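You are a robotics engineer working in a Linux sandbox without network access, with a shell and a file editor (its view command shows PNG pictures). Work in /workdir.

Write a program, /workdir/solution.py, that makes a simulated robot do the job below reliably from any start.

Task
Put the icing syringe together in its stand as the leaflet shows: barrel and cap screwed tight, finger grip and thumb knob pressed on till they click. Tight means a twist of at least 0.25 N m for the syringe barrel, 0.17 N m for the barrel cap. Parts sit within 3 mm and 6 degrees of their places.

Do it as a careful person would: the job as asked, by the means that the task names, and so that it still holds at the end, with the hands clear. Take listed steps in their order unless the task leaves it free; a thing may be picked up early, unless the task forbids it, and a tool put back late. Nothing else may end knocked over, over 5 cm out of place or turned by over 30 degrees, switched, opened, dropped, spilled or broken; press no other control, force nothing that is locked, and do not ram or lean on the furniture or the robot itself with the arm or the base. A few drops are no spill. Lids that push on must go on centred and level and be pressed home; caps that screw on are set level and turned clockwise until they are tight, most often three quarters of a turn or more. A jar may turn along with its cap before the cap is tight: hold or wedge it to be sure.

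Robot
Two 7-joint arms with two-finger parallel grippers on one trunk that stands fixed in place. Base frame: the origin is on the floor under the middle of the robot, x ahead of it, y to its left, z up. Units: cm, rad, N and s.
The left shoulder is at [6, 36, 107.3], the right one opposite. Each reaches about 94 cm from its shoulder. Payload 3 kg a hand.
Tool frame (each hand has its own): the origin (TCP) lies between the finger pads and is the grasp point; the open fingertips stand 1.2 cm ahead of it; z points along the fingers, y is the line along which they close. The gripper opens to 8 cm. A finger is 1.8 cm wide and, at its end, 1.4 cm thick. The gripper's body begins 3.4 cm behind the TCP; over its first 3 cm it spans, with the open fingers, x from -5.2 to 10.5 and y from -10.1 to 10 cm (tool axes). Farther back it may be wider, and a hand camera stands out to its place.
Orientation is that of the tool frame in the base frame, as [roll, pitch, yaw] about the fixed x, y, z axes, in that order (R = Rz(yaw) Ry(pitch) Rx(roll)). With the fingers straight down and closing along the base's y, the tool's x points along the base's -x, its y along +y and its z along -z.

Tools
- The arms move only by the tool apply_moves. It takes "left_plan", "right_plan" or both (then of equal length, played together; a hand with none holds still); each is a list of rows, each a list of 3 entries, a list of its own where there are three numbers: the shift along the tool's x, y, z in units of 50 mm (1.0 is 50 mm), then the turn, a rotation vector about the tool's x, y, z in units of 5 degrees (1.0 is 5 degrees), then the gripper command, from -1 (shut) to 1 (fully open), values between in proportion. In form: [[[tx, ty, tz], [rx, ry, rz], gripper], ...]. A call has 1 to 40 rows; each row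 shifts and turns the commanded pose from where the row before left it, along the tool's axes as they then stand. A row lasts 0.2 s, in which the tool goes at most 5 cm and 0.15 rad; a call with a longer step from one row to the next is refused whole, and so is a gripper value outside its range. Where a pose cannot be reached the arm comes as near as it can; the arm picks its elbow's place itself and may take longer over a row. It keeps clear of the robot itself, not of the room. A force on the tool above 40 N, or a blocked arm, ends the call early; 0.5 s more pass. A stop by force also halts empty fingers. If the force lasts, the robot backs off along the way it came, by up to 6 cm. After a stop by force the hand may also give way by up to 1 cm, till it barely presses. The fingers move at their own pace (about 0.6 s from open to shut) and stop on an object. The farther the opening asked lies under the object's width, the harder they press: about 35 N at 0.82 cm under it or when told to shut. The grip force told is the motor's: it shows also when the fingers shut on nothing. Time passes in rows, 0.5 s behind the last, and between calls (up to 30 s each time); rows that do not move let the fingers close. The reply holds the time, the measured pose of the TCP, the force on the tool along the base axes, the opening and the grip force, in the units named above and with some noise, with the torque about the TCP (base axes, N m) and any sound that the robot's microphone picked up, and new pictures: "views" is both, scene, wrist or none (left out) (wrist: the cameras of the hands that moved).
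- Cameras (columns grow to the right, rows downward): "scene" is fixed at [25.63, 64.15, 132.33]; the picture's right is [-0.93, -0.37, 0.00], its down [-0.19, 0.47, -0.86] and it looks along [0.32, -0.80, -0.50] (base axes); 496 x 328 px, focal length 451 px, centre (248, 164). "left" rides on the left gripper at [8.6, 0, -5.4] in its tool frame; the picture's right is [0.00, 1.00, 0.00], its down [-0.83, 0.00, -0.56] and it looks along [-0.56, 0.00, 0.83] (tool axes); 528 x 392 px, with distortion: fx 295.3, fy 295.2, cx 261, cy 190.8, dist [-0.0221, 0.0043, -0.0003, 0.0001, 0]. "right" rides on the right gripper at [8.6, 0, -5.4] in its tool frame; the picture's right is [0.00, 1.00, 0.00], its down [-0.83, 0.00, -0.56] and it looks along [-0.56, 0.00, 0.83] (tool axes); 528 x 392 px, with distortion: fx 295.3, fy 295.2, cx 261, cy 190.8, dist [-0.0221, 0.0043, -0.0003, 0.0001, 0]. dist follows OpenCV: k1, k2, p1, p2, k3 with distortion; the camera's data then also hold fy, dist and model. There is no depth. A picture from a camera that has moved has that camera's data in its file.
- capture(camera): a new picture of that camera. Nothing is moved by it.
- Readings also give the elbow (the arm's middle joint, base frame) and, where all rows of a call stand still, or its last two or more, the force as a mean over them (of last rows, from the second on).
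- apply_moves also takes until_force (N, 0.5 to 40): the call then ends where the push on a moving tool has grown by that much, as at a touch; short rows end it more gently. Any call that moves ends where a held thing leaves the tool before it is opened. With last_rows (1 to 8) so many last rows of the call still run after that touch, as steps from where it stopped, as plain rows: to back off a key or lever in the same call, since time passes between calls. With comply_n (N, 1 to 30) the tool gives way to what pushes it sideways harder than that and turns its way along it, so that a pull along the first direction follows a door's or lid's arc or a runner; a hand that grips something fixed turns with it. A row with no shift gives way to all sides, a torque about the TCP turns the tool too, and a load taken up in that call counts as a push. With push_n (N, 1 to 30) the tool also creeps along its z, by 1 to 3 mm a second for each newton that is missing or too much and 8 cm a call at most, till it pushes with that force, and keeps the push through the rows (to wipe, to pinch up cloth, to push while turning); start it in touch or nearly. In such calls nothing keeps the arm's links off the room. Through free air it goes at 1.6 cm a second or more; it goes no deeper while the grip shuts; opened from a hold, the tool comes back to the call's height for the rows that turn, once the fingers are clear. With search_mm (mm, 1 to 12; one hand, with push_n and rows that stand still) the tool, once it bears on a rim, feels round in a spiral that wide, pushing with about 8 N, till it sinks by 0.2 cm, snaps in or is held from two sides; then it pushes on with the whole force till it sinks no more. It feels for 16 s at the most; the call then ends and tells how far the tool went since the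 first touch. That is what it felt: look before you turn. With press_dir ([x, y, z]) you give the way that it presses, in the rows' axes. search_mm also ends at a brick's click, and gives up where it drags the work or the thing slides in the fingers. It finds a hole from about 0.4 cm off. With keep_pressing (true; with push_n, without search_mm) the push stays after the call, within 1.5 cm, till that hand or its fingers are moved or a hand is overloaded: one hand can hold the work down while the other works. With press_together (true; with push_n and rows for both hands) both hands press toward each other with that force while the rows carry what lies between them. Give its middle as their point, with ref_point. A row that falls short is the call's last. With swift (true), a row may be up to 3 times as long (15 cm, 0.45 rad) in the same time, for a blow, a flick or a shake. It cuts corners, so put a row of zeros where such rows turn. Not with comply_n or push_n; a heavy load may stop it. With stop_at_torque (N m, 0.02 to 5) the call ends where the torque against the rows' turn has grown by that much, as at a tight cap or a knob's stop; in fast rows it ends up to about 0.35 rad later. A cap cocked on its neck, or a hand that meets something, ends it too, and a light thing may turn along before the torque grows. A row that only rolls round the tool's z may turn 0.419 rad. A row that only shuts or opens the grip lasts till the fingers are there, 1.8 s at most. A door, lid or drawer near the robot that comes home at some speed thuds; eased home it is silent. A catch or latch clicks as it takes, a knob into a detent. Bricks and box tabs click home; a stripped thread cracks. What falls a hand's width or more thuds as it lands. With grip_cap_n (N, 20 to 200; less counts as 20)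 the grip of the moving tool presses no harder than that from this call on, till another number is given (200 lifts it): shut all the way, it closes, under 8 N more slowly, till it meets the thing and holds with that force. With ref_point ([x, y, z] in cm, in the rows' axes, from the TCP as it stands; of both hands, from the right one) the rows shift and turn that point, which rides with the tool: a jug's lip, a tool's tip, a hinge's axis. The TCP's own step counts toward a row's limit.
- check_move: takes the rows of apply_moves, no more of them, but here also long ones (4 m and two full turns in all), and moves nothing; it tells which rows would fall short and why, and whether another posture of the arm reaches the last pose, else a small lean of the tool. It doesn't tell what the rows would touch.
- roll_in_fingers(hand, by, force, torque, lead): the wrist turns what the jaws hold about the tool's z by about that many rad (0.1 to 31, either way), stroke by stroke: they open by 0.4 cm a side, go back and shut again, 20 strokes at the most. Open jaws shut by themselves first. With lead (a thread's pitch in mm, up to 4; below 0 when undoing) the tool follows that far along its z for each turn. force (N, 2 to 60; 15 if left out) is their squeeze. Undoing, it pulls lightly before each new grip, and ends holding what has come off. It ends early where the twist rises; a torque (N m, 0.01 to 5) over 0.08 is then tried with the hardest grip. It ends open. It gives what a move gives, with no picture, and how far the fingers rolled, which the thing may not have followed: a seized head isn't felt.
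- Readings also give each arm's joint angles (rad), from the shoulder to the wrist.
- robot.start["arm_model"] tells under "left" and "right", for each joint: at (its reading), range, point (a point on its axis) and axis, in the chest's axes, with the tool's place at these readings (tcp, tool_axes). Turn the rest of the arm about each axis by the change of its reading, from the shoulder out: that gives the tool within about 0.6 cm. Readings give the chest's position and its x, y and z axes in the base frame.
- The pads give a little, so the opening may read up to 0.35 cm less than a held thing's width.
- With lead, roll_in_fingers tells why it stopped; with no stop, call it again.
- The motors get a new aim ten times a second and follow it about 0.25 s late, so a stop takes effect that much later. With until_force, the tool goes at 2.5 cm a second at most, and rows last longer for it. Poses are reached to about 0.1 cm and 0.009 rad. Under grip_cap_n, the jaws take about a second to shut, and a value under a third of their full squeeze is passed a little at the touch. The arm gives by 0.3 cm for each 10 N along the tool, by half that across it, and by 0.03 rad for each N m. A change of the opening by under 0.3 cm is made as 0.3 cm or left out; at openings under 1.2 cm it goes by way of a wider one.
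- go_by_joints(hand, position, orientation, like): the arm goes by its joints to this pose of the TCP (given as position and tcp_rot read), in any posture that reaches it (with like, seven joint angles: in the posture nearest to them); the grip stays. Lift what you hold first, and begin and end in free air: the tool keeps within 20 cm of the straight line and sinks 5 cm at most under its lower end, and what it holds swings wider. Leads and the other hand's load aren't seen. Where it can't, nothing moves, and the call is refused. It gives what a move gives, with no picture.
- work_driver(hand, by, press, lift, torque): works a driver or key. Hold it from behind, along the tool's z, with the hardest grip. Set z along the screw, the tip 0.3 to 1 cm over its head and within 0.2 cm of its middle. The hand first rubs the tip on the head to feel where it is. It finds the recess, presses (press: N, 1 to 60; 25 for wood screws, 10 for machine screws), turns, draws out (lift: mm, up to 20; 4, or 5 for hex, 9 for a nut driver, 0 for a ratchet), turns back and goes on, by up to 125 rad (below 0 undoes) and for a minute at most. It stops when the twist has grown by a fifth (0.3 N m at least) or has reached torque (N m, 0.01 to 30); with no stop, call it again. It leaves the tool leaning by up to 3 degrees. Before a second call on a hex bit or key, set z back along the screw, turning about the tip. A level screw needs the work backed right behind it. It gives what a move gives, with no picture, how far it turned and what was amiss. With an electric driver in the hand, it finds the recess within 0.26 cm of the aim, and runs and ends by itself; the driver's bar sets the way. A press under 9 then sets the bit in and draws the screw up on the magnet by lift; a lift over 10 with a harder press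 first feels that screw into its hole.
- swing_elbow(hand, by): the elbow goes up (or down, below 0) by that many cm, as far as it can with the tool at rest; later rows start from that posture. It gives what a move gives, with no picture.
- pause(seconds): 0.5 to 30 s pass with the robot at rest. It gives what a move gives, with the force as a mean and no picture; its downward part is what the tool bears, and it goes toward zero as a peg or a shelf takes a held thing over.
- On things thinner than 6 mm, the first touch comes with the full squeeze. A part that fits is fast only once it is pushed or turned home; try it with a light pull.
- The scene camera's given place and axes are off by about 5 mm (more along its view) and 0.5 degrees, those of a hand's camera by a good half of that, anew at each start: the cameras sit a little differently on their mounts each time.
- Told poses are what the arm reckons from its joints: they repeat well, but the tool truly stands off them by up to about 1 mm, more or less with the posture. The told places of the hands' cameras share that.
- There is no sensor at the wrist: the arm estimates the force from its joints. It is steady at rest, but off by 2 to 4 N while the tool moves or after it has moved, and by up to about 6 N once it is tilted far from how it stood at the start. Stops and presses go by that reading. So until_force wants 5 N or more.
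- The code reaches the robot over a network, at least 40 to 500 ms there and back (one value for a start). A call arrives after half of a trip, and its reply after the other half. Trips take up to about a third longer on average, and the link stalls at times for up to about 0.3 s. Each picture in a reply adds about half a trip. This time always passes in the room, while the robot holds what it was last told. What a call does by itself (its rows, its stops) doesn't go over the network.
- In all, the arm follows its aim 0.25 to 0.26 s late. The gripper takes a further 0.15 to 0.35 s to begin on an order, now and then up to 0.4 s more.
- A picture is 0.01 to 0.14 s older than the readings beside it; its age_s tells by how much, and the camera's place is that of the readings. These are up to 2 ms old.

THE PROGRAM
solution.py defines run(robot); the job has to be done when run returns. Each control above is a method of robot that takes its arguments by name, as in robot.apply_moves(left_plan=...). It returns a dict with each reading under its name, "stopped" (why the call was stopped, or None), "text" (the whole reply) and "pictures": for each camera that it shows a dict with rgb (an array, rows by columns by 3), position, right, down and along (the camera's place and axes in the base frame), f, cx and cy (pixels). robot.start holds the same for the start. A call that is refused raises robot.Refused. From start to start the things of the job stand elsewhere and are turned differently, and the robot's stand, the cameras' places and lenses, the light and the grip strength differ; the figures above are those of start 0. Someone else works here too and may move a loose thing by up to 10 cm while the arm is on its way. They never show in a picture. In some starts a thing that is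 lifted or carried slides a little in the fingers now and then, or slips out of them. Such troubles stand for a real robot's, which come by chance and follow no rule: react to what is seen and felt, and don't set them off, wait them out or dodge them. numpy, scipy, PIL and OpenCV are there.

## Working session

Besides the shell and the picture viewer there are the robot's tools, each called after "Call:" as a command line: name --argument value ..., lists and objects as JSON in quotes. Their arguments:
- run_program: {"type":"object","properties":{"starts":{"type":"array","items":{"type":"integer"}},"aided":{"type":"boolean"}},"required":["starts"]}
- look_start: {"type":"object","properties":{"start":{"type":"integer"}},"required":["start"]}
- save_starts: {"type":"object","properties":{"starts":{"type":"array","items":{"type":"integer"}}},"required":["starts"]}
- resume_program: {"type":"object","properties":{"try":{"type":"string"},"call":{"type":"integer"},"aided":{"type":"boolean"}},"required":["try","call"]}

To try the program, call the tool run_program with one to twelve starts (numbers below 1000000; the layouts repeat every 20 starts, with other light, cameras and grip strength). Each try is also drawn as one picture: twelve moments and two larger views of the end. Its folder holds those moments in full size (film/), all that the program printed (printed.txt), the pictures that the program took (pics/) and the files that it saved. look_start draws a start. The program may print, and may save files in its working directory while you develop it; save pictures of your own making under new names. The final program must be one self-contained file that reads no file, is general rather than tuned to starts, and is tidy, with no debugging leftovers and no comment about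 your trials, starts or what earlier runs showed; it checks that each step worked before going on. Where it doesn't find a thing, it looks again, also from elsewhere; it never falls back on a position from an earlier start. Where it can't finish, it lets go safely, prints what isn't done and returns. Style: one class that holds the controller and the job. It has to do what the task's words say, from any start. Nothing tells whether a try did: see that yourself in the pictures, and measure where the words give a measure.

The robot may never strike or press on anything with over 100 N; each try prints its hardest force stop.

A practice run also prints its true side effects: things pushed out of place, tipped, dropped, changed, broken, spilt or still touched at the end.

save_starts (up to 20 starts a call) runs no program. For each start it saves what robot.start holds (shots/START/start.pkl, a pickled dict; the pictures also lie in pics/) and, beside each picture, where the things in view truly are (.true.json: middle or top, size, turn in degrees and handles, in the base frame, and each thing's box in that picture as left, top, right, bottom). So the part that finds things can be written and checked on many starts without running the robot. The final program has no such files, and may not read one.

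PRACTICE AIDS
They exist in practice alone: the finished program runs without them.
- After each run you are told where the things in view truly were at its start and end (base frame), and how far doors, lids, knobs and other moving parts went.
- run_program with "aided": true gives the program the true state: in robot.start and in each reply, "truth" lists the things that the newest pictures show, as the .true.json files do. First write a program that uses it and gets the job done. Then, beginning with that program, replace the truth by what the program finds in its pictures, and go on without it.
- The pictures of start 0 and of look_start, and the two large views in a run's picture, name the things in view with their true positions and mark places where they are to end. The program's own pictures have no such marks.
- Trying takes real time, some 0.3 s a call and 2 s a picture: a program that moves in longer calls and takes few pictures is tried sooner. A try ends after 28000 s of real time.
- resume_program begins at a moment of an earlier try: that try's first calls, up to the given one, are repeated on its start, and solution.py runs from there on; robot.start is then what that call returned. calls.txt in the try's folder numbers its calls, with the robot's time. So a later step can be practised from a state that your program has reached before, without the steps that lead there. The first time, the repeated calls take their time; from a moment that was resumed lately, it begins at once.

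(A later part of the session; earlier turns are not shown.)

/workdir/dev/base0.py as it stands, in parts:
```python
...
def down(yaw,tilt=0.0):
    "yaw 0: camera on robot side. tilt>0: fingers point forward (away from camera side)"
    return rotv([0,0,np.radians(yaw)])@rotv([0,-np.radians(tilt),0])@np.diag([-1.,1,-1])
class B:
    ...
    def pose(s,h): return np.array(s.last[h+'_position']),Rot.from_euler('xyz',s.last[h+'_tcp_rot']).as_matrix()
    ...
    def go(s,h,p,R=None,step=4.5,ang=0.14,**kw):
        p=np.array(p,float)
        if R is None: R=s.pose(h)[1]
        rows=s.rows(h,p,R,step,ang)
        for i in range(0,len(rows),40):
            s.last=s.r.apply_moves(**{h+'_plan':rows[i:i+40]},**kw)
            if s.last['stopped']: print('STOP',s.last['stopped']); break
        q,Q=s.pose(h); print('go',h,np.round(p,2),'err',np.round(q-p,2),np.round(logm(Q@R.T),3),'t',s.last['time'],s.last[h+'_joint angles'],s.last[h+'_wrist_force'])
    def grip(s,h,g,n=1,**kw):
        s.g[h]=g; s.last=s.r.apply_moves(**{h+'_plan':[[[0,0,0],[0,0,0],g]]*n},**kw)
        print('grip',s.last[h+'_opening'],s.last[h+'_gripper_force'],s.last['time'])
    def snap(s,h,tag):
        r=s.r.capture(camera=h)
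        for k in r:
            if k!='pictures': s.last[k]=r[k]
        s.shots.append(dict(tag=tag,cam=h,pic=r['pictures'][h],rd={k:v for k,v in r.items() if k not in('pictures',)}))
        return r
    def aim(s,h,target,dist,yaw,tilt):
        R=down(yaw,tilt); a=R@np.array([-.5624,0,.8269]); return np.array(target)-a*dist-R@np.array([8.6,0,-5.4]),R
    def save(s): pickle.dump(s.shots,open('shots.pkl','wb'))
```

Call:
run_program --starts '[0]' --aided true

```text
start 0: the program ran to its end; ended at 22 s after 26 calls; force stops 0; side effects: none; picture: runs/003_start0/film.png
truly, at the start (base frame, cm): syringe stand middle [62.7, -2.8, 77.2], turned -88.0 degrees; nozzle ring middle [55.6, 10.5, 75.1], turned 36.0 degrees; star nozzle middle [48.7, 2.9, 76.8], turned 87.0 degrees; silicone seal middle [65.5, 20.8, 78.4], turned -79.0 degrees; syringe plunger middle [78.5, -25.6, 80.7], turned -179.0 degrees; syringe barrel middle [63.9, -19.5, 76.0], turned 81.0 degrees; barrel cap middle [52.6, -18.3, 75.4], turned 94.0 degrees; finger grip middle [49.9, -8.6, 75.3], turned -160.0 degrees; thumb knob middle [52.9, -25.0, 74.9], turned -157.0 degrees; nozzle holder middle [66.2, 17.3, 76.2], turned -79.0 degrees
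truly, at the end (base frame, cm): syringe stand middle [62.7, -2.8, 77.2], turned -88.0 degrees; nozzle ring middle [55.6, 10.5, 75.1], turned 36.0 degrees; star nozzle middle [48.7, 2.9, 76.8], turned 87.0 degrees; silicone seal middle [65.5, 20.8, 78.4], turned -79.0 degrees; syringe plunger middle [78.5, -25.6, 80.7], turned -179.0 degrees; syringe barrel middle [63.9, -19.5, 76.0], turned 81.0 degrees; barrel cap middle [52.6, -18.3, 75.4], turned 94.0 degrees; finger grip middle [49.9, -8.6, 75.3], turned -160.0 degrees; thumb knob middle [52.9, -25.0, 74.9], turned -157.0 degrees; nozzle holder middle [66.2, 17.3, 76.2], turned -79.0 degrees; syringe leaflet middle [81.6, 1.4, 88.3], turned -91.0 degrees; roller cage middle [59.5, 38.4, 74.9], turned -72.0 degrees; bronze bush middle [52.0, 47.5, 74.9], turned -90.0 degrees; turntable leaflet middle [81.8, 52.5, 88.3], turned -90.0 degrees
'finger grip', 'centre': [49.9, -8.6, 75.3], 'size': [7.9, 3.0, 2.7], 'yaw': -160.0, 'tilt': 0, 'foot_top_z': [74.0, 76.7]}, {'name': 'thumb knob', 'centre': [52.9, -25.0, 74.9], 'size': [2.8, 2.8, 1.8], 'yaw': -157.0, 'tilt': 0, 'foot_top_z': [74.0, 75.8]}, {'name': 'nozzle holder', 'centre': [66.2, 17.3, 76.2], 'size': [13.0, 6.0, 4.4], 'yaw': -79.0, 'tilt': 0, 'foot_top_z': [74.0, 78.4]}]
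go left [ 40.  35. 110.] err [0.02 0.07 0.1 ] [-0.005 -0.    -0.002] t 2.0 [0.309, -0.705, -0.248, 2.621, -0.164, 1.213, 0.176] [1.8, -2.7, 1.5]
go right [ 50. -20. 110.] err [0.01 0.01 0.02] [-0.002 -0.    -0.002] t 3.2 [0.141, -0.264, 0.195, 2.278, 0.052, 1.124, 0.305] [2.3, -1.6, -1.0]
go right [ 77.81 -13.   102.95] err [-0.02  0.02 -0.  ] [ 0.003  0.    -0.002] t 5.5 [0.201, 0.489, 0.145, 1.632, -0.339, 0.632, 0.552] [1.0, 0.4, -0.8]
go right [ 77.81  -3.   102.95] err [-0.03 -0.05 -0.06] [-0.     0.002  0.001] t 6.8 [0.354, 0.621, 0.133, 1.408, -0.384, 0.754, 0.679] [1.2, -0.5, 0.0]
go right [ 77.81   7.   102.95] err [0.01 0.06 0.04] [-0.005  0.    -0.001] t 8.2 [0.511, 0.846, 0.119, 1.018, -0.403, 0.944, 0.756] [1.5, -0.5, 0.3]
go right [ 77.81  17.   102.95] err [-0.18 -4.67  0.04] [ 0.003 -0.006  0.002] t 9.8 [0.625, 1.199, 0.084, 0.386, -0.358, 1.213, 0.709] [1.2, -0.3, -0.3]
go right [74.21 17.   95.95] err [ 0.04 -0.07  0.06] [-0.003  0.001 -0.003] t 11.4 [0.682, 1.133, 0.066, 0.672, -0.396, 1.031, 0.855] [3.0, -0.4, 0.6]
go right [74.21  7.   95.95] err [-0.04  0.03 -0.12] [ 0.003 -0.002  0.003] t 12.8 [0.55, 0.768, 0.058, 1.33, -0.426, 0.714, 0.862] [0.5, 0.9, 0.4]
go right [74.21 -3.   95.95] err [-0.07  0.06  0.02] [0.001 0.    0.004] t 14.2 [0.422, 0.595, 0.054, 1.628, -0.415, 0.559, 0.77] [0.8, 0.0, 0.0]
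go right [ 74.21 -13.    95.95] err [ 0.11 -0.07  0.05] [ 0.001 -0.001 -0.003] t 15.6 [0.276, 0.485, 0.056, 1.824, -0.375, 0.443, 0.63] [1.1, 0.2, 1.7]
go right [ 72.85 -13.    90.08] err [-0.02  0.02 -0.05] [-0.005 -0.     0.005] t 16.9 [0.182, 0.609, 0.18, 1.702, -0.257, 0.689, 0.503] [0.9, 1.7, -0.3]
go right [72.85 -3.   90.08] err [0.05 0.   0.06] [ 0.002  0.006 -0.006] t 18.7 [0.33, 0.731, 0.178, 1.484, -0.269, 0.799, 0.635] [0.0, -0.3, 0.6]
go right [72.85  7.   90.08] err [ 0.05 -0.07 -0.02] [-0.004 -0.003  0.001] t 20.1 [0.483, 0.922, 0.166, 1.145, -0.284, 0.951, 0.724] [0.6, -0.9, 0.2]
go right [72.85 17.   90.08] err [-0.2  -2.81  0.  ] [ 0.001  0.001 -0.003] t 21.6 [0.639, 1.279, 0.105, 0.485, -0.218, 1.248, 0.721] [-0.1, 0.2, 0.5]
taken
```

```bash
cd /workdir; ls runs/003_start0 runs/003_start0/pics | head -50; head -c 600 runs/003_start0/printed.txt; cat runs/003_start0/calls.txt | head -8; cat > tools/mont.py <<'E'
import sys,pickle,numpy as np,cv2
def mont(ims,cols,scale=1.0,path='/workdir/view/a.png',labels=None):
    ims=[cv2.resize(i,None,fx=scale,fy=scale,interpolation=cv2.INTER_CUBIC) if scale!=1 else i.copy() for i in ims]
    h=max(i.shape[0] for i in ims); w=max(i.shape[1] for i in ims); rows=-(-len(ims)//cols)
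    W=np.zeros((rows*h,cols*w,3),np.uint8)
    for k,i in enumerate(ims):
        i=np.ascontiguousarray(i)
        if labels: cv2.putText(i,str(labels[k]),(3,13),0,0.45,(0,0,0),3); cv2.putText(i,str(labels[k]),(3,13),0,0.45,(255,255,0),1)
        W[k//cols*h:k//cols*h+i.shape[0],k%cols*w:k%cols*w+i.shape[1]]=i
    cv2.imwrite(path,W[...,::-1])
E
python3 - <<'E'
import sys; sys.path.insert(0,'tools')
from mont import *
S=pickle.load(open('runs/003_start0/shots.pkl','rb'))
mont([s['pic']['rgb'][::-1,::-1] for s in S],3,1.0,labels=[s['tag'] for s in S])
print(S[0]['rd'].keys()); print(S[0]['rd']['text'])
E
```

```text
runs/003_start0:
calls.txt
film
film.png
pics
printed.txt
shots.pkl
solution.py

runs/003_start0/pics:
000_left.json
000_left.png
000_right.json
000_right.png
000_scene.json
000_scene.png
005_right.json
005_right.png
007_right.json
007_right.png
009_right.json
009_right.png
011_right.json
011_right.png
014_right.json
014_right.png
016_right.json
016_right.png
018_right.json
018_right.png
020_right.json
020_right.png
023_right.json
023_right.png
025_right.json
025_right.png
027_right.json
027_right.png
029_right.json
029_right.png
/workdir/runs/003_start0
['Refused', 'start']
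[{'name': 'syringe stand', 'centre': [62.7, -2.8, 77.2], 'size': [11.6, 11.6, 6.5], 'yaw': -88.0, 'tilt': 0, 'foot_top_z': [74.0, 80.5]}, {'name': 'nozzle ring', 'centre': [55.6, 10.5, 75.1], 'size': [5.0, 5.8, 2.1], 'yaw': 36.0, 'tilt': 0, 'foot_top_z': [74.0, 76.1]}, {'name': 'star nozzle', 'centre': [48.7, 2.9, 76.8], 'size': [3.9, 3.9, 5.7], 'yaw': 87.0, 'tilt': 0, 'foot_top_z': [74.0, 79.7]}, {'name': 'silicone seal', 'centre': [65.5, 20.8, 78.4], 'size': [4.0, 4.0, 0.6], 'yaw': -79.0, 'tilt': 0, 'foot_top_z': [78.1, 78.7]}, {'name': 'syringe 1 2.0 s apply_moves
2 3.2 s apply_moves
3 5.5 s apply_moves
4 5.6 s capture
5 6.8 s apply_moves
6 7.0 s capture
7 8.2 s apply_moves
8 8.3 s capture
dict_keys(['stopped', 'text', 'taken', 'truth'])
taken
```

View /workdir/view/a.png

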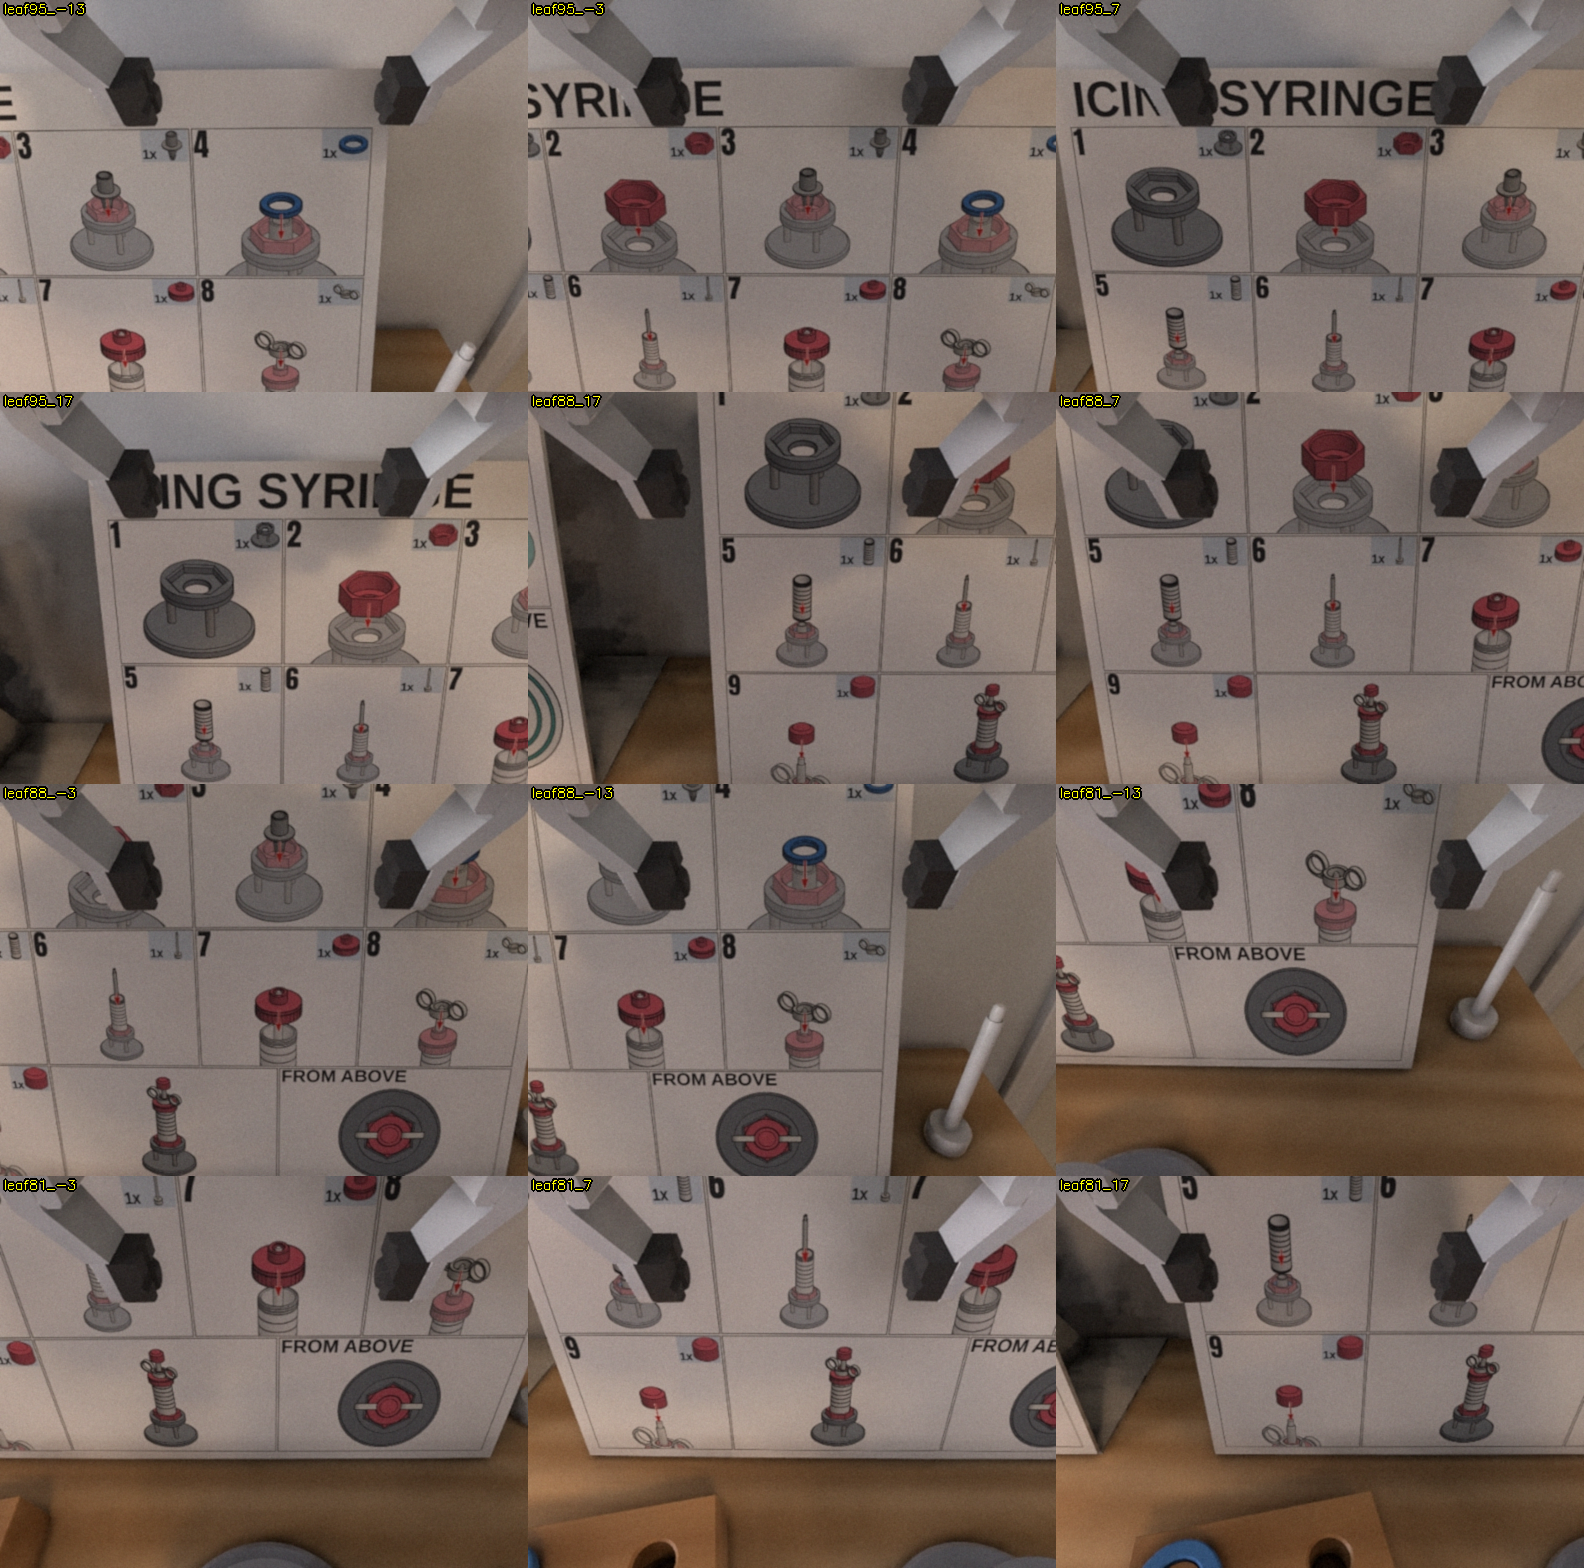

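```bash
cd /workdir; python3 - <<'E'
s=open('dev/base0.py').read()
s=s.replace("""        for k in r:
            if k!='pictures': s.last[k]=r[k]
        s.shots.append(dict(tag=tag,cam=h,pic=r['pictures'][h],rd={k:v for k,v in r.items() if k not in('pictures',)}))""","""        s.shots.append(dict(tag=tag,cam=h,pic=r['pictures'][h],truth=r.get('truth'),rd={k:v for k,v in s.last.items() if k not in('pictures',)}))""")
open('dev/base0.py','w').write(s)
E
cat dev/base0.py > solution.py; cat >> solution.py <<'E'
def run(robot):
    b=B(robot); T=b.truth
    def views(h,name,lst,dz=0):
        c=np.array(T[name]['centre'])+[0,0,dz]
        for dist,yaw,tilt in lst:
            p,R=b.aim(h,c,dist,yaw,tilt)
            q,_=b.pose(h); b.go(h,[q[0],q[1],max(q[2],93)]); b.go(h,[p[0],p[1],max(p[2],93)],R); b.go(h,p,R); b.snap(h,f'{name} {dist} {yaw} {tilt}')
    b.go('left',[50,45,110])
    b.go('right',[55,-5,105])
    views('right','syringe barrel',[(15,-15,-25),(17,60,0),(17,-80,0)])
    views('right','star nozzle',[(14,0,0),(16,-30,25)])
    views('right','finger grip',[(14,0,-20),(14,-60,0),(16,-60,20)])
    views('right','thumb knob',[(14,0,0),(16,0,20)])
    views('right','barrel cap',[(14,0,0),(14,0,-25),(16,0,20)])
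    views('right','syringe stand',[(17,0,-30),(17,0,0),(20,0,25)])
    b.go('right',[45,-25,105],down(0))
    views('left','nozzle ring',[(14,0,0),(14,0,-30),(16,0,20)])
    views('left','silicone seal',[(14,0,0),(14,0,-30),(16,0,25)])
    b.save()
E
```

```text
(no output)
```

Call:
run_program --starts '[4]' --aided true

```text
start 4: the program ran to its end; ended at 107 s after 91 calls; force stops 0; side effects: none; picture: runs/004_start4/film.png
truly, at the start (base frame, cm): syringe stand middle [61.6, 9.2, 77.2], turned -90.0 degrees; nozzle ring middle [52.2, 21.2, 75.1], turned -169.0 degrees; star nozzle middle [55.3, -6.4, 76.8], turned -63.0 degrees; silicone seal middle [65.6, 28.6, 78.4], turned -89.0 degrees; syringe plunger middle [64.5, -17.8, 80.7], turned 51.0 degrees; syringe barrel middle [64.5, -4.4, 76.0], turned 75.0 degrees; barrel cap middle [51.6, 6.3, 75.4], turned -90.0 degrees; finger grip middle [52.6, -17.6, 75.3], turned -159.0 degrees; thumb knob middle [49.1, -8.6, 74.9], turned -93.0 degrees; syringe leaflet middle [80.0, 7.5, 88.3], turned -91.0 degrees; nozzle holder middle [65.6, 25.0, 76.2], turned -89.0 degrees
truly, at the end (base frame, cm): syringe stand middle [61.6, 9.2, 77.2], turned -90.0 degrees; nozzle ring middle [52.2, 21.2, 75.1], turned -169.0 degrees; star nozzle middle [55.3, -6.4, 76.8], turned -63.0 degrees; silicone seal middle [65.6, 28.6, 78.4], turned -89.0 degrees; syringe plunger middle [64.5, -17.8, 80.7], turned 51.0 degrees; syringe barrel middle [64.5, -4.4, 76.0], turned 75.0 degrees; barrel cap middle [51.6, 6.3, 75.4], turned -90.0 degrees; finger grip middle [52.6, -17.6, 75.3], turned -159.0 degrees; thumb knob middle [49.1, -8.6, 74.9], turned -93.0 degrees; nozzle holder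 middle [65.6, 25.0, 76.2], turned -89.0 degrees; syringe leaflet middle [81.1, 7.8, 88.3], turned -94.0 degrees; turntable leaflet middle [81.8, 62.5, 88.3], turned -90.0 degrees
.  ] err [-0.02  0.08  0.02] [-0.001 -0.     0.   ] t 84.2 [0.19, 0.051, 0.113, 2.412, -0.009, 0.679, 0.311] [0.1, -1.1, -0.8]
go left [52.93 21.2  81.28] err [-0.02  0.03  0.07] [-0.001 -0.     0.   ] t 86.1 [0.206, 0.337, 0.087, 2.417, -0.075, 0.391, 0.36] [-2.0, 0.4, 2.0]
go left [52.91 21.23 93.  ] err [ 0.02  0.   -0.06] [0. 0. 0.] t 87.4 [0.187, 0.052, 0.119, 2.414, -0.01, 0.675, 0.312] [-0.7, -0.9, 0.1]
go left [55.92 21.2  93.  ] err [-0.04 -0.05  0.  ] [ 0.001 -0.002 -0.002] t 89.0 [0.147, 0.387, 0.108, 1.88, 0.086, 1.384, 0.218] [0.4, 0.0, -0.8]
go left [55.92 21.2  80.09] err [ 0.01 -0.02  0.03] [0.003 0.005 0.006] t 90.1 [0.155, 0.62, 0.099, 1.887, 0.075, 1.152, 0.208] [-0.6, 0.1, 0.0]
go left [55.93 21.18 93.  ] err [-0.07  0.09 -0.06] [ 0.    -0.005  0.001] t 91.4 [0.145, 0.387, 0.108, 1.881, 0.087, 1.384, 0.223] [-1.4, 0.7, -2.0]
go left [49.15 21.2  93.  ] err [0.   0.02 0.02] [-0.004 -0.003 -0.003] t 93.4 [0.119, -0.101, 0.175, 2.73, -0.428, 0.188, 0.698] [-0.2, -1.2, 2.0]
go left [49.15 21.2  82.32] err [-0.04 -0.05  0.06] [-0.002  0.002 -0.001] t 94.6 [0.152, 0.278, 0.01, 2.519, -1.511, 0.056, 1.663] [-0.1, -1.4, 1.2]
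go left [49.11 21.15 93.  ] err [ 0.    0.06 -0.12] [-0.001  0.005 -0.001] t 95.9 [0.07, -0.099, 0.23, 2.728, -0.391, 0.197, 0.674] [-0.1, -0.9, -0.7]
go left [66.33 28.6  93.  ] err [ 0.08 -0.03  0.2 ] [0.004 0.    0.002] t 97.5 [0.007, 0.349, 0.122, 1.979, -0.061, 0.817, 0.166] [-0.6, -2.8, -1.0]
go left [66.33 28.6  84.58] err [ 0.   -0.03  0.03] [ 0.004 -0.003  0.004] t 98.5 [0.023, 0.501, 0.103, 2.0, -0.089, 0.641, 0.187] [-2.2, -0.2, 0.0]
go left [66.33 28.57 93.  ] err [-0.05 -0.04 -0.09] [0. 0. 0.] t 99.6 [0.012, 0.347, 0.117, 1.991, -0.061, 0.803, 0.169] [-1.2, -0.9, 0.8]
go left [69.32 28.6  93.  ] err [0.01 0.02 0.03] [-0.001 -0.004 -0.008] t 101.1 [0.021, 0.778, 0.117, 1.23, -0.021, 1.653, 0.122] [1.1, -1.2, -0.2]
go left [69.32 28.6  83.39] err [-0.02  0.01  0.  ] [-0.005  0.002  0.002] t 102.3 [0.024, 0.909, 0.108, 1.258, -0.023, 1.499, 0.122] [-0.4, -1.4, 0.8]
go left [69.3  28.61 93.  ] err [ 0.   -0.03  0.06] [ 0.002 -0.003  0.001] t 103.6 [0.024, 0.782, 0.112, 1.225, -0.012, 1.658, 0.129] [-2.0, -1.1, -1.5]
go left [61.93 28.6  93.  ] err [-0.01 -0.04 -0.02] [ 0.007  0.002 -0.001] t 105.6 [0.124, 0.164, -0.03, 2.436, -0.353, 0.113, 0.433] [1.8, -0.1, 1.2]
go left [61.93 28.6  85.33] err [-0.04 -0.06 -0.03] [-0.003  0.    -0.003] t 106.6 [0.258, 0.375, -0.194, 2.407, -0.461, -0.079, 0.559] [0.0, -2.2, 1.5]
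```

```bash
cd /workdir; python3 - <<'E'
import sys; sys.path.insert(0,'tools')
from mont import *
S=pickle.load(open('runs/004_start4/shots.pkl','rb'))
mont([s['pic']['rgb'][::-1,::-1][100:300,130:400] for s in S[:12]],3,2.2,labels=[s['tag'] for s in S[:12]])
mont([s['pic']['rgb'][::-1,::-1][100:300,130:400] for s in S[12:]],3,2.2,labels=[s['tag'] for s in S[12:]],path='view/b.png')
for s in S: print(s['tag'],[ (t['centre'],t['yaw']) for t in s['truth'] if t['name']=='syringe leaflet'])
E
```

```text
syringe barrel 15 -15 -25 [([80.0, 7.5, 88.3], -91.0)]
syringe barrel 17 60 0 [([80.0, 7.5, 88.3], -91.0)]
syringe barrel 17 -80 0 [([80.0, 7.5, 88.3], -91.0)]
star nozzle 14 0 0 [([80.0, 7.5, 88.3], -91.0)]
star nozzle 16 -30 25 [([80.0, 7.5, 88.3], -91.0)]
finger grip 14 0 -20 [([80.0, 7.5, 88.3], -91.0)]
finger grip 14 -60 0 [([80.0, 7.5, 88.3], -91.0)]
finger grip 16 -60 20 [([80.0, 7.5, 88.3], -91.0)]
thumb knob 14 0 0 [([80.0, 7.5, 88.3], -91.0)]
thumb knob 16 0 20 [([80.0, 7.5, 88.3], -91.0)]
barrel cap 14 0 0 [([80.0, 7.5, 88.3], -91.0)]
barrel cap 14 0 -25 [([80.0, 7.5, 88.3], -91.0)]
barrel cap 16 0 20 [([80.0, 7.5, 88.3], -91.0)]
syringe stand 17 0 -30 [([80.0, 7.5, 88.3], -91.0)]
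syringe stand 17 0 0 [([80.0, 7.5, 88.3], -91.0)]
syringe stand 20 0 25 [([80.0, 7.5, 88.3], -91.0)]
nozzle ring 14 0 0 [([80.0, 7.5, 88.3], -91.0)]
nozzle ring 14 0 -30 [([80.0, 7.5, 88.3], -91.0)]
nozzle ring 16 0 20 [([80.0, 7.5, 88.3], -91.0)]
silicone seal 14 0 0 [([80.0, 7.5, 88.3], -91.0)]
silicone seal 14 0 -30 [([81.1, 7.8, 88.3], -94.0)]
silicone seal 16 0 25 [([81.1, 7.8, 88.3], -94.0)]
```

View /workdir/view/a.png

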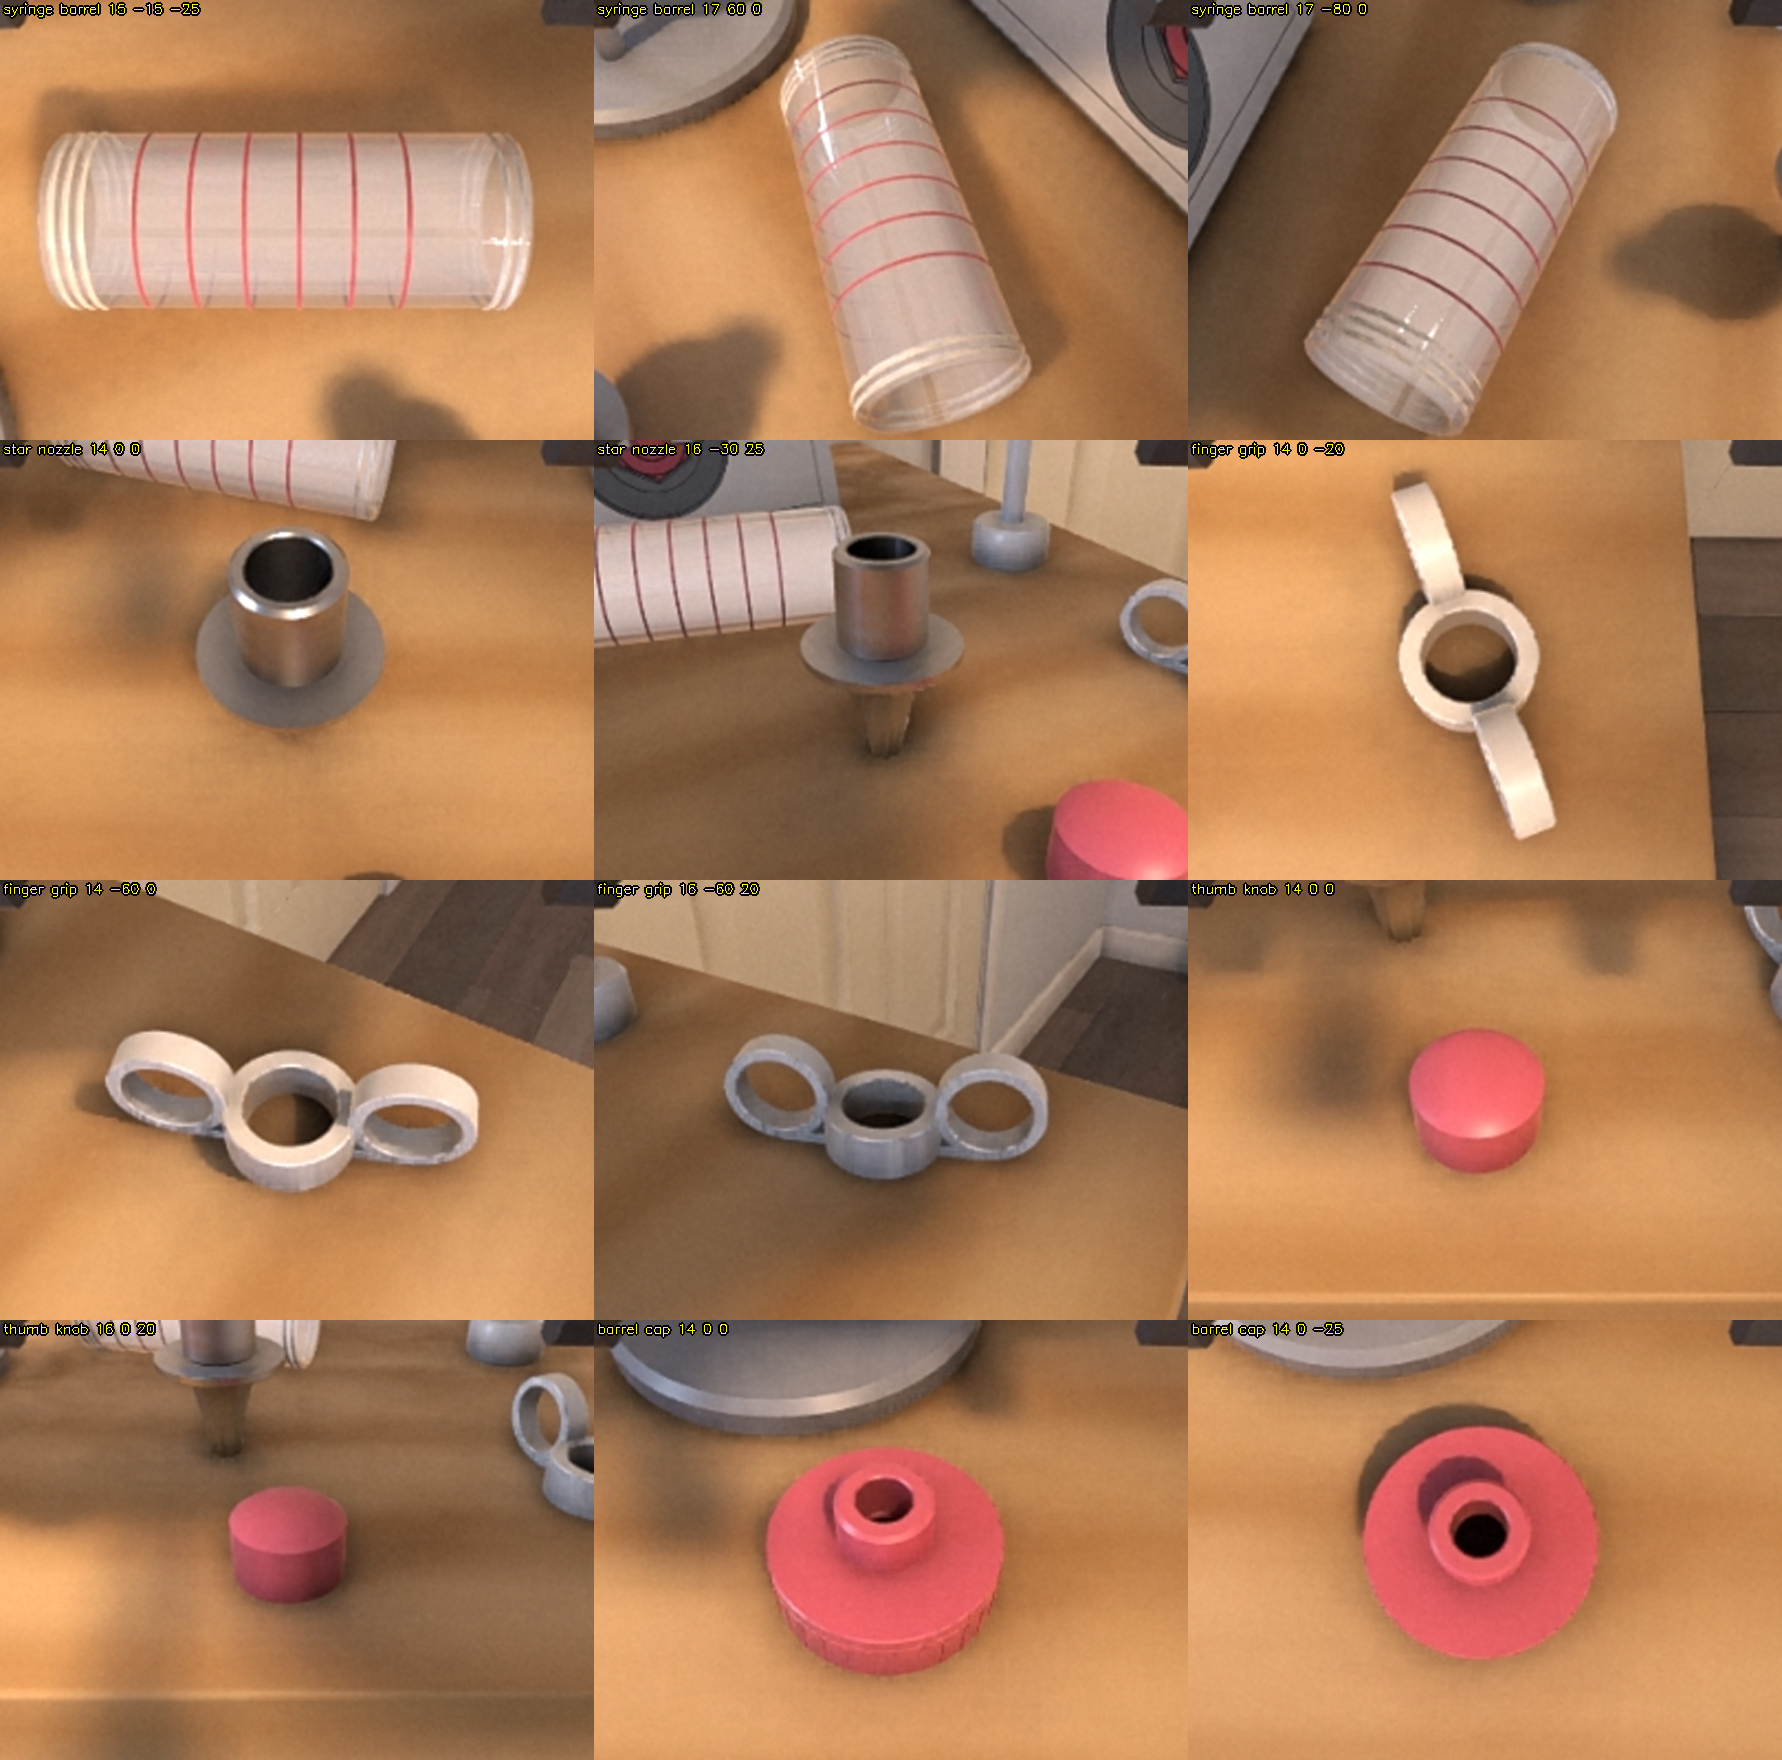

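View /workdir/view/b.png

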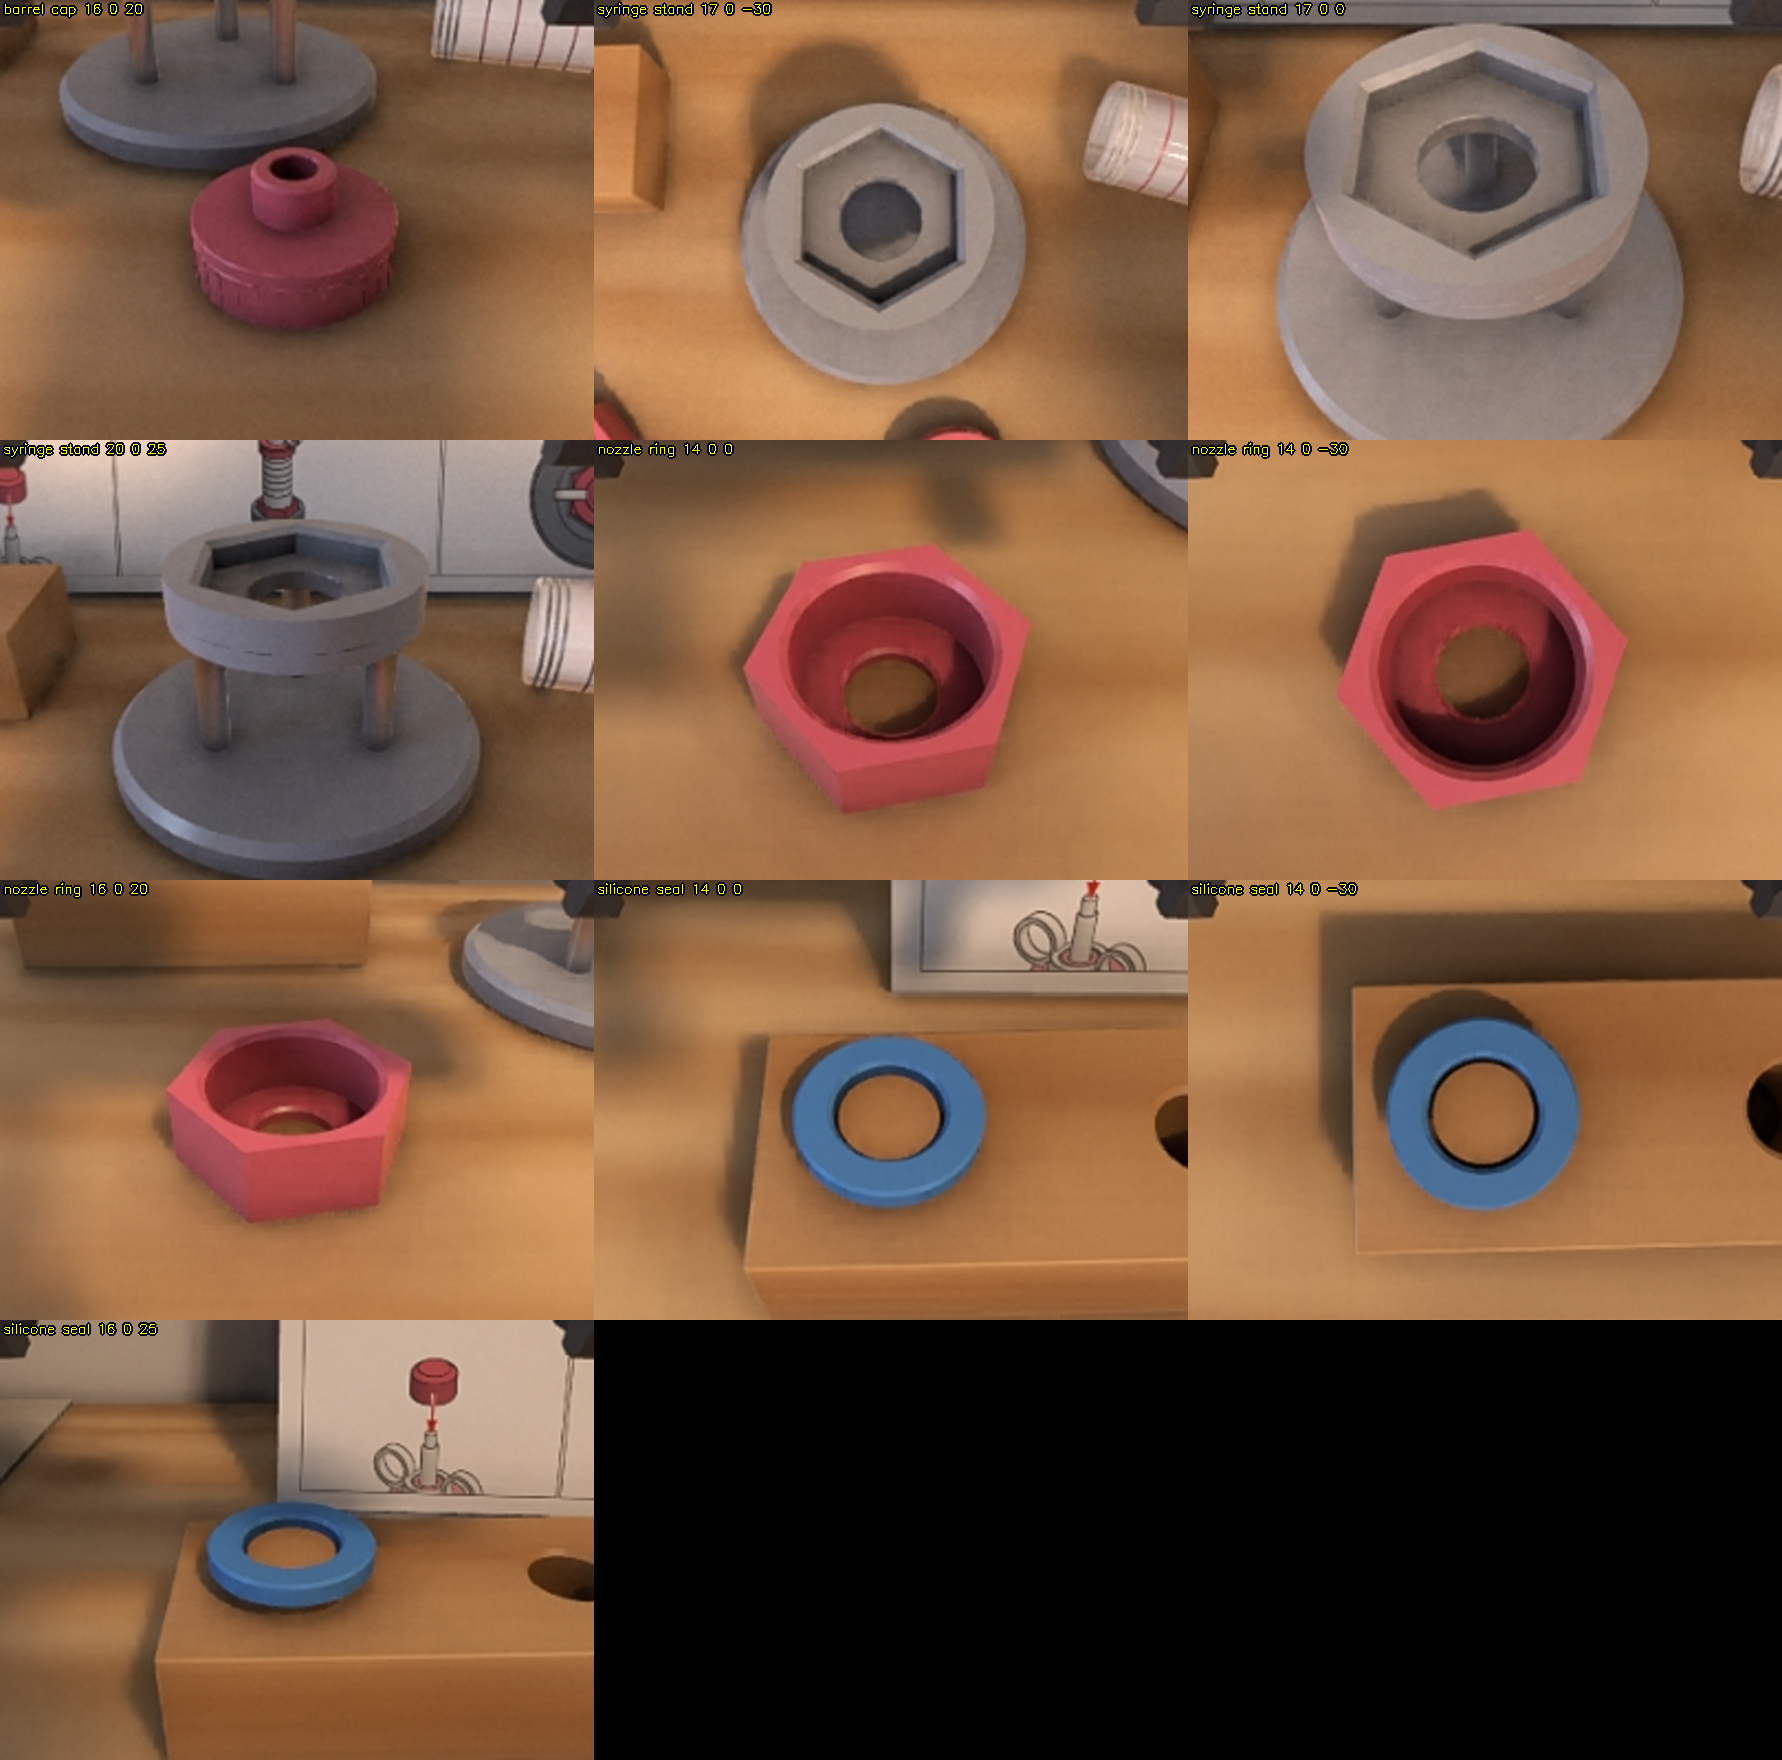

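```bash
cd /workdir; cat > tools/cam0.py <<'E'
import numpy as np, cv2, pickle
from scipy.spatial.transform import Rotation as Rot
def rotv(v): return Rot.from_rotvec(v).as_matrix()
class Cam:
    def __init__(s,pic,corr=np.zeros(6)):
        s.rgb=pic['rgb']; R=np.array([pic['right'],pic['down'],pic['along']],float).T
        u,_,v=np.linalg.svd(R); R=u@v
        s.p=np.array(pic['position'])+R@corr[:3]; s.R=R@rotv(corr[3:])
        s.f=np.array([pic['f'],pic.get('fy',pic['f'])]); s.c=np.array([pic['cx'],pic['cy']]); s.d=np.array(pic.get('dist',np.zeros(5)))
    def proj(s,P):
        Q=(np.asarray(P,float)-s.p)@s.R; x=Q[...,0]/Q[...,2]; y=Q[...,1]/Q[...,2]; r=x*x+y*y; k1,k2,p1,p2,k3=s.d
        g=1+r*(k1+r*(k2+r*k3))
        return np.stack([x*g+2*p1*x*y+p2*(r+2*x*x),y*g+p1*(r+2*y*y)+2*p2*x*y],-1)*s.f+s.c
    def ray(s,uv):
        K=np.array([[s.f[0],0,s.c[0]],[0,s.f[1],s.c[1]],[0,0,1]])
        q=cv2.undistortPoints(np.array(uv,float).reshape(-1,1,2),K,s.d).reshape(-1,2)
        return np.c_[q,np.ones(len(q))]@s.R.T
E
cat > tools/calib0.py <<'E'
import sys; sys.path.insert(0,'/workdir/tools')
from cam0 import *
from scipy.optimize import least_squares
def calibrate(shots):
    sift=cv2.SIFT_create(contrastThreshold=0.02); F=[]
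    for s in shots:
        g=cv2.cvtColor(s['pic']['rgb'],cv2.COLOR_RGB2GRAY); m=np.full(g.shape,255,np.uint8); m[260:,:190]=0; m[260:,340:]=0
        k,d=sift.detectAndCompute(g,m); F.append((np.array([p.pt for p in k]),d))
    M=[]
    for i in range(len(shots)):
        for j in range(i):
            mm=[a for a,b in cv2.BFMatcher().knnMatch(F[i][1],F[j][1],2) if a.distance<0.7*b.distance]
            if len(mm)>5: M.append((i,j,F[i][0][[a.queryIdx for a in mm]],F[j][0][[a.trainIdx for a in mm]]))
    def res(x):
        C=[Cam(s['pic'],x) for s in shots]; out=[]
        for i,j,a,b in M:
            ra,rb=C[i].ray(a),C[j].ray(b); n=np.cross(ra,rb); n/=np.linalg.norm(n,axis=1)[:,None]
            out.append(n@(C[i].p-C[j].p))
        return np.concatenate(out)
    x=np.zeros(6)
    for fs in (0.3,0.1,0.04): x=least_squares(res,x,loss='cauchy',f_scale=fs,x_scale=[1,1,1,.03,.03,.03]).x
    r=res(x); print(len(r),np.median(abs(res(np.zeros(6)))),np.median(abs(r)),x.round(4)); return x
if __name__=='__main__':
    S=pickle.load(open(sys.argv[1],'rb'))
    for h in('left','right'):
        s=[a for a in S if a['cam']==h]
        if s: calibrate(s)
E
python3 tools/calib0.py runs/004_start4/shots.pkl
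```

```text
67 0.5880493483126599 0.07052470133545519 [58.6095 -1.6375 14.6446  0.2106  0.22    0.2721]
552 2.9511842442297835 2.840445356667864 [ 0.3092 -0.0249  0.3381 -0.0117 -0.0146 -0.0127]
```

```bash
cd /workdir; cat dev/base0.py > solution.py; cat >> solution.py <<'E'
def run(robot):
    t0=time.time()
    b=B(robot); T=b.truth
    b.go('left',[50,35,110])
    b.go('right',[50,-10,103],down(0))
    # left camera looks horizontally toward -y
    for dist,z in ((40,112),):
        p,R=b.aim('left',[50,-10,z],dist,-90,56); b.go('left',p,R); b.snap('left','hand y')
    b.go('right',[50,-10,103],down(90)); b.snap('left','hand x back?')
    b.go('right',[50,-10,103],down(-90)); b.snap('left','hand x')
    p,R=b.aim('left',[50,-10,103],20,-90,56); b.go('right',[50,-10,103],down(90)); b.go('left',p,R); b.snap('left','fingers open')
    b.grip('right',-0.3); b.snap('left','fingers part'); b.snap('right','own part')
    b.grip('right',-1); b.snap('left','fingers shut'); b.snap('right','own shut')
    b.go('left',p+[0,10,0],R)
    b.go('right',[50,-10,103],down(0)); b.go('left',p+[0,3,0],R); b.snap('left','fingers side')
    b.go('left',[50,35,110],down(0))
    b.grip('right',1)
    # leaflet close
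    lx,ly=80.0,7.5
    for y,z in ((15,87),(-5,87),(3,78)):
        x=lx-7.25+(z-74)*0.505
        p,R=b.aim('right',[x,ly+y,z],12.5,0,20); b.go('right',p+[-8,0,6],R); b.go('right',p,R); b.snap('right',f'leaf {y} {z}'); b.go('right',p+[-8,0,6],R)
    p,R=b.aim('right',[64.5,-17.8,82],18,0,45); b.go('right',p+[-4,0,12],R); b.go('right',p,R); b.snap('right','plunger')
    p,R=b.aim('right',[64.5,-17.8,86.5],12,0,45); b.go('right',p,R); b.snap('right','plunger top')
    b.save(); print(time.time()-t0)
E
```

```text
(no output)
```

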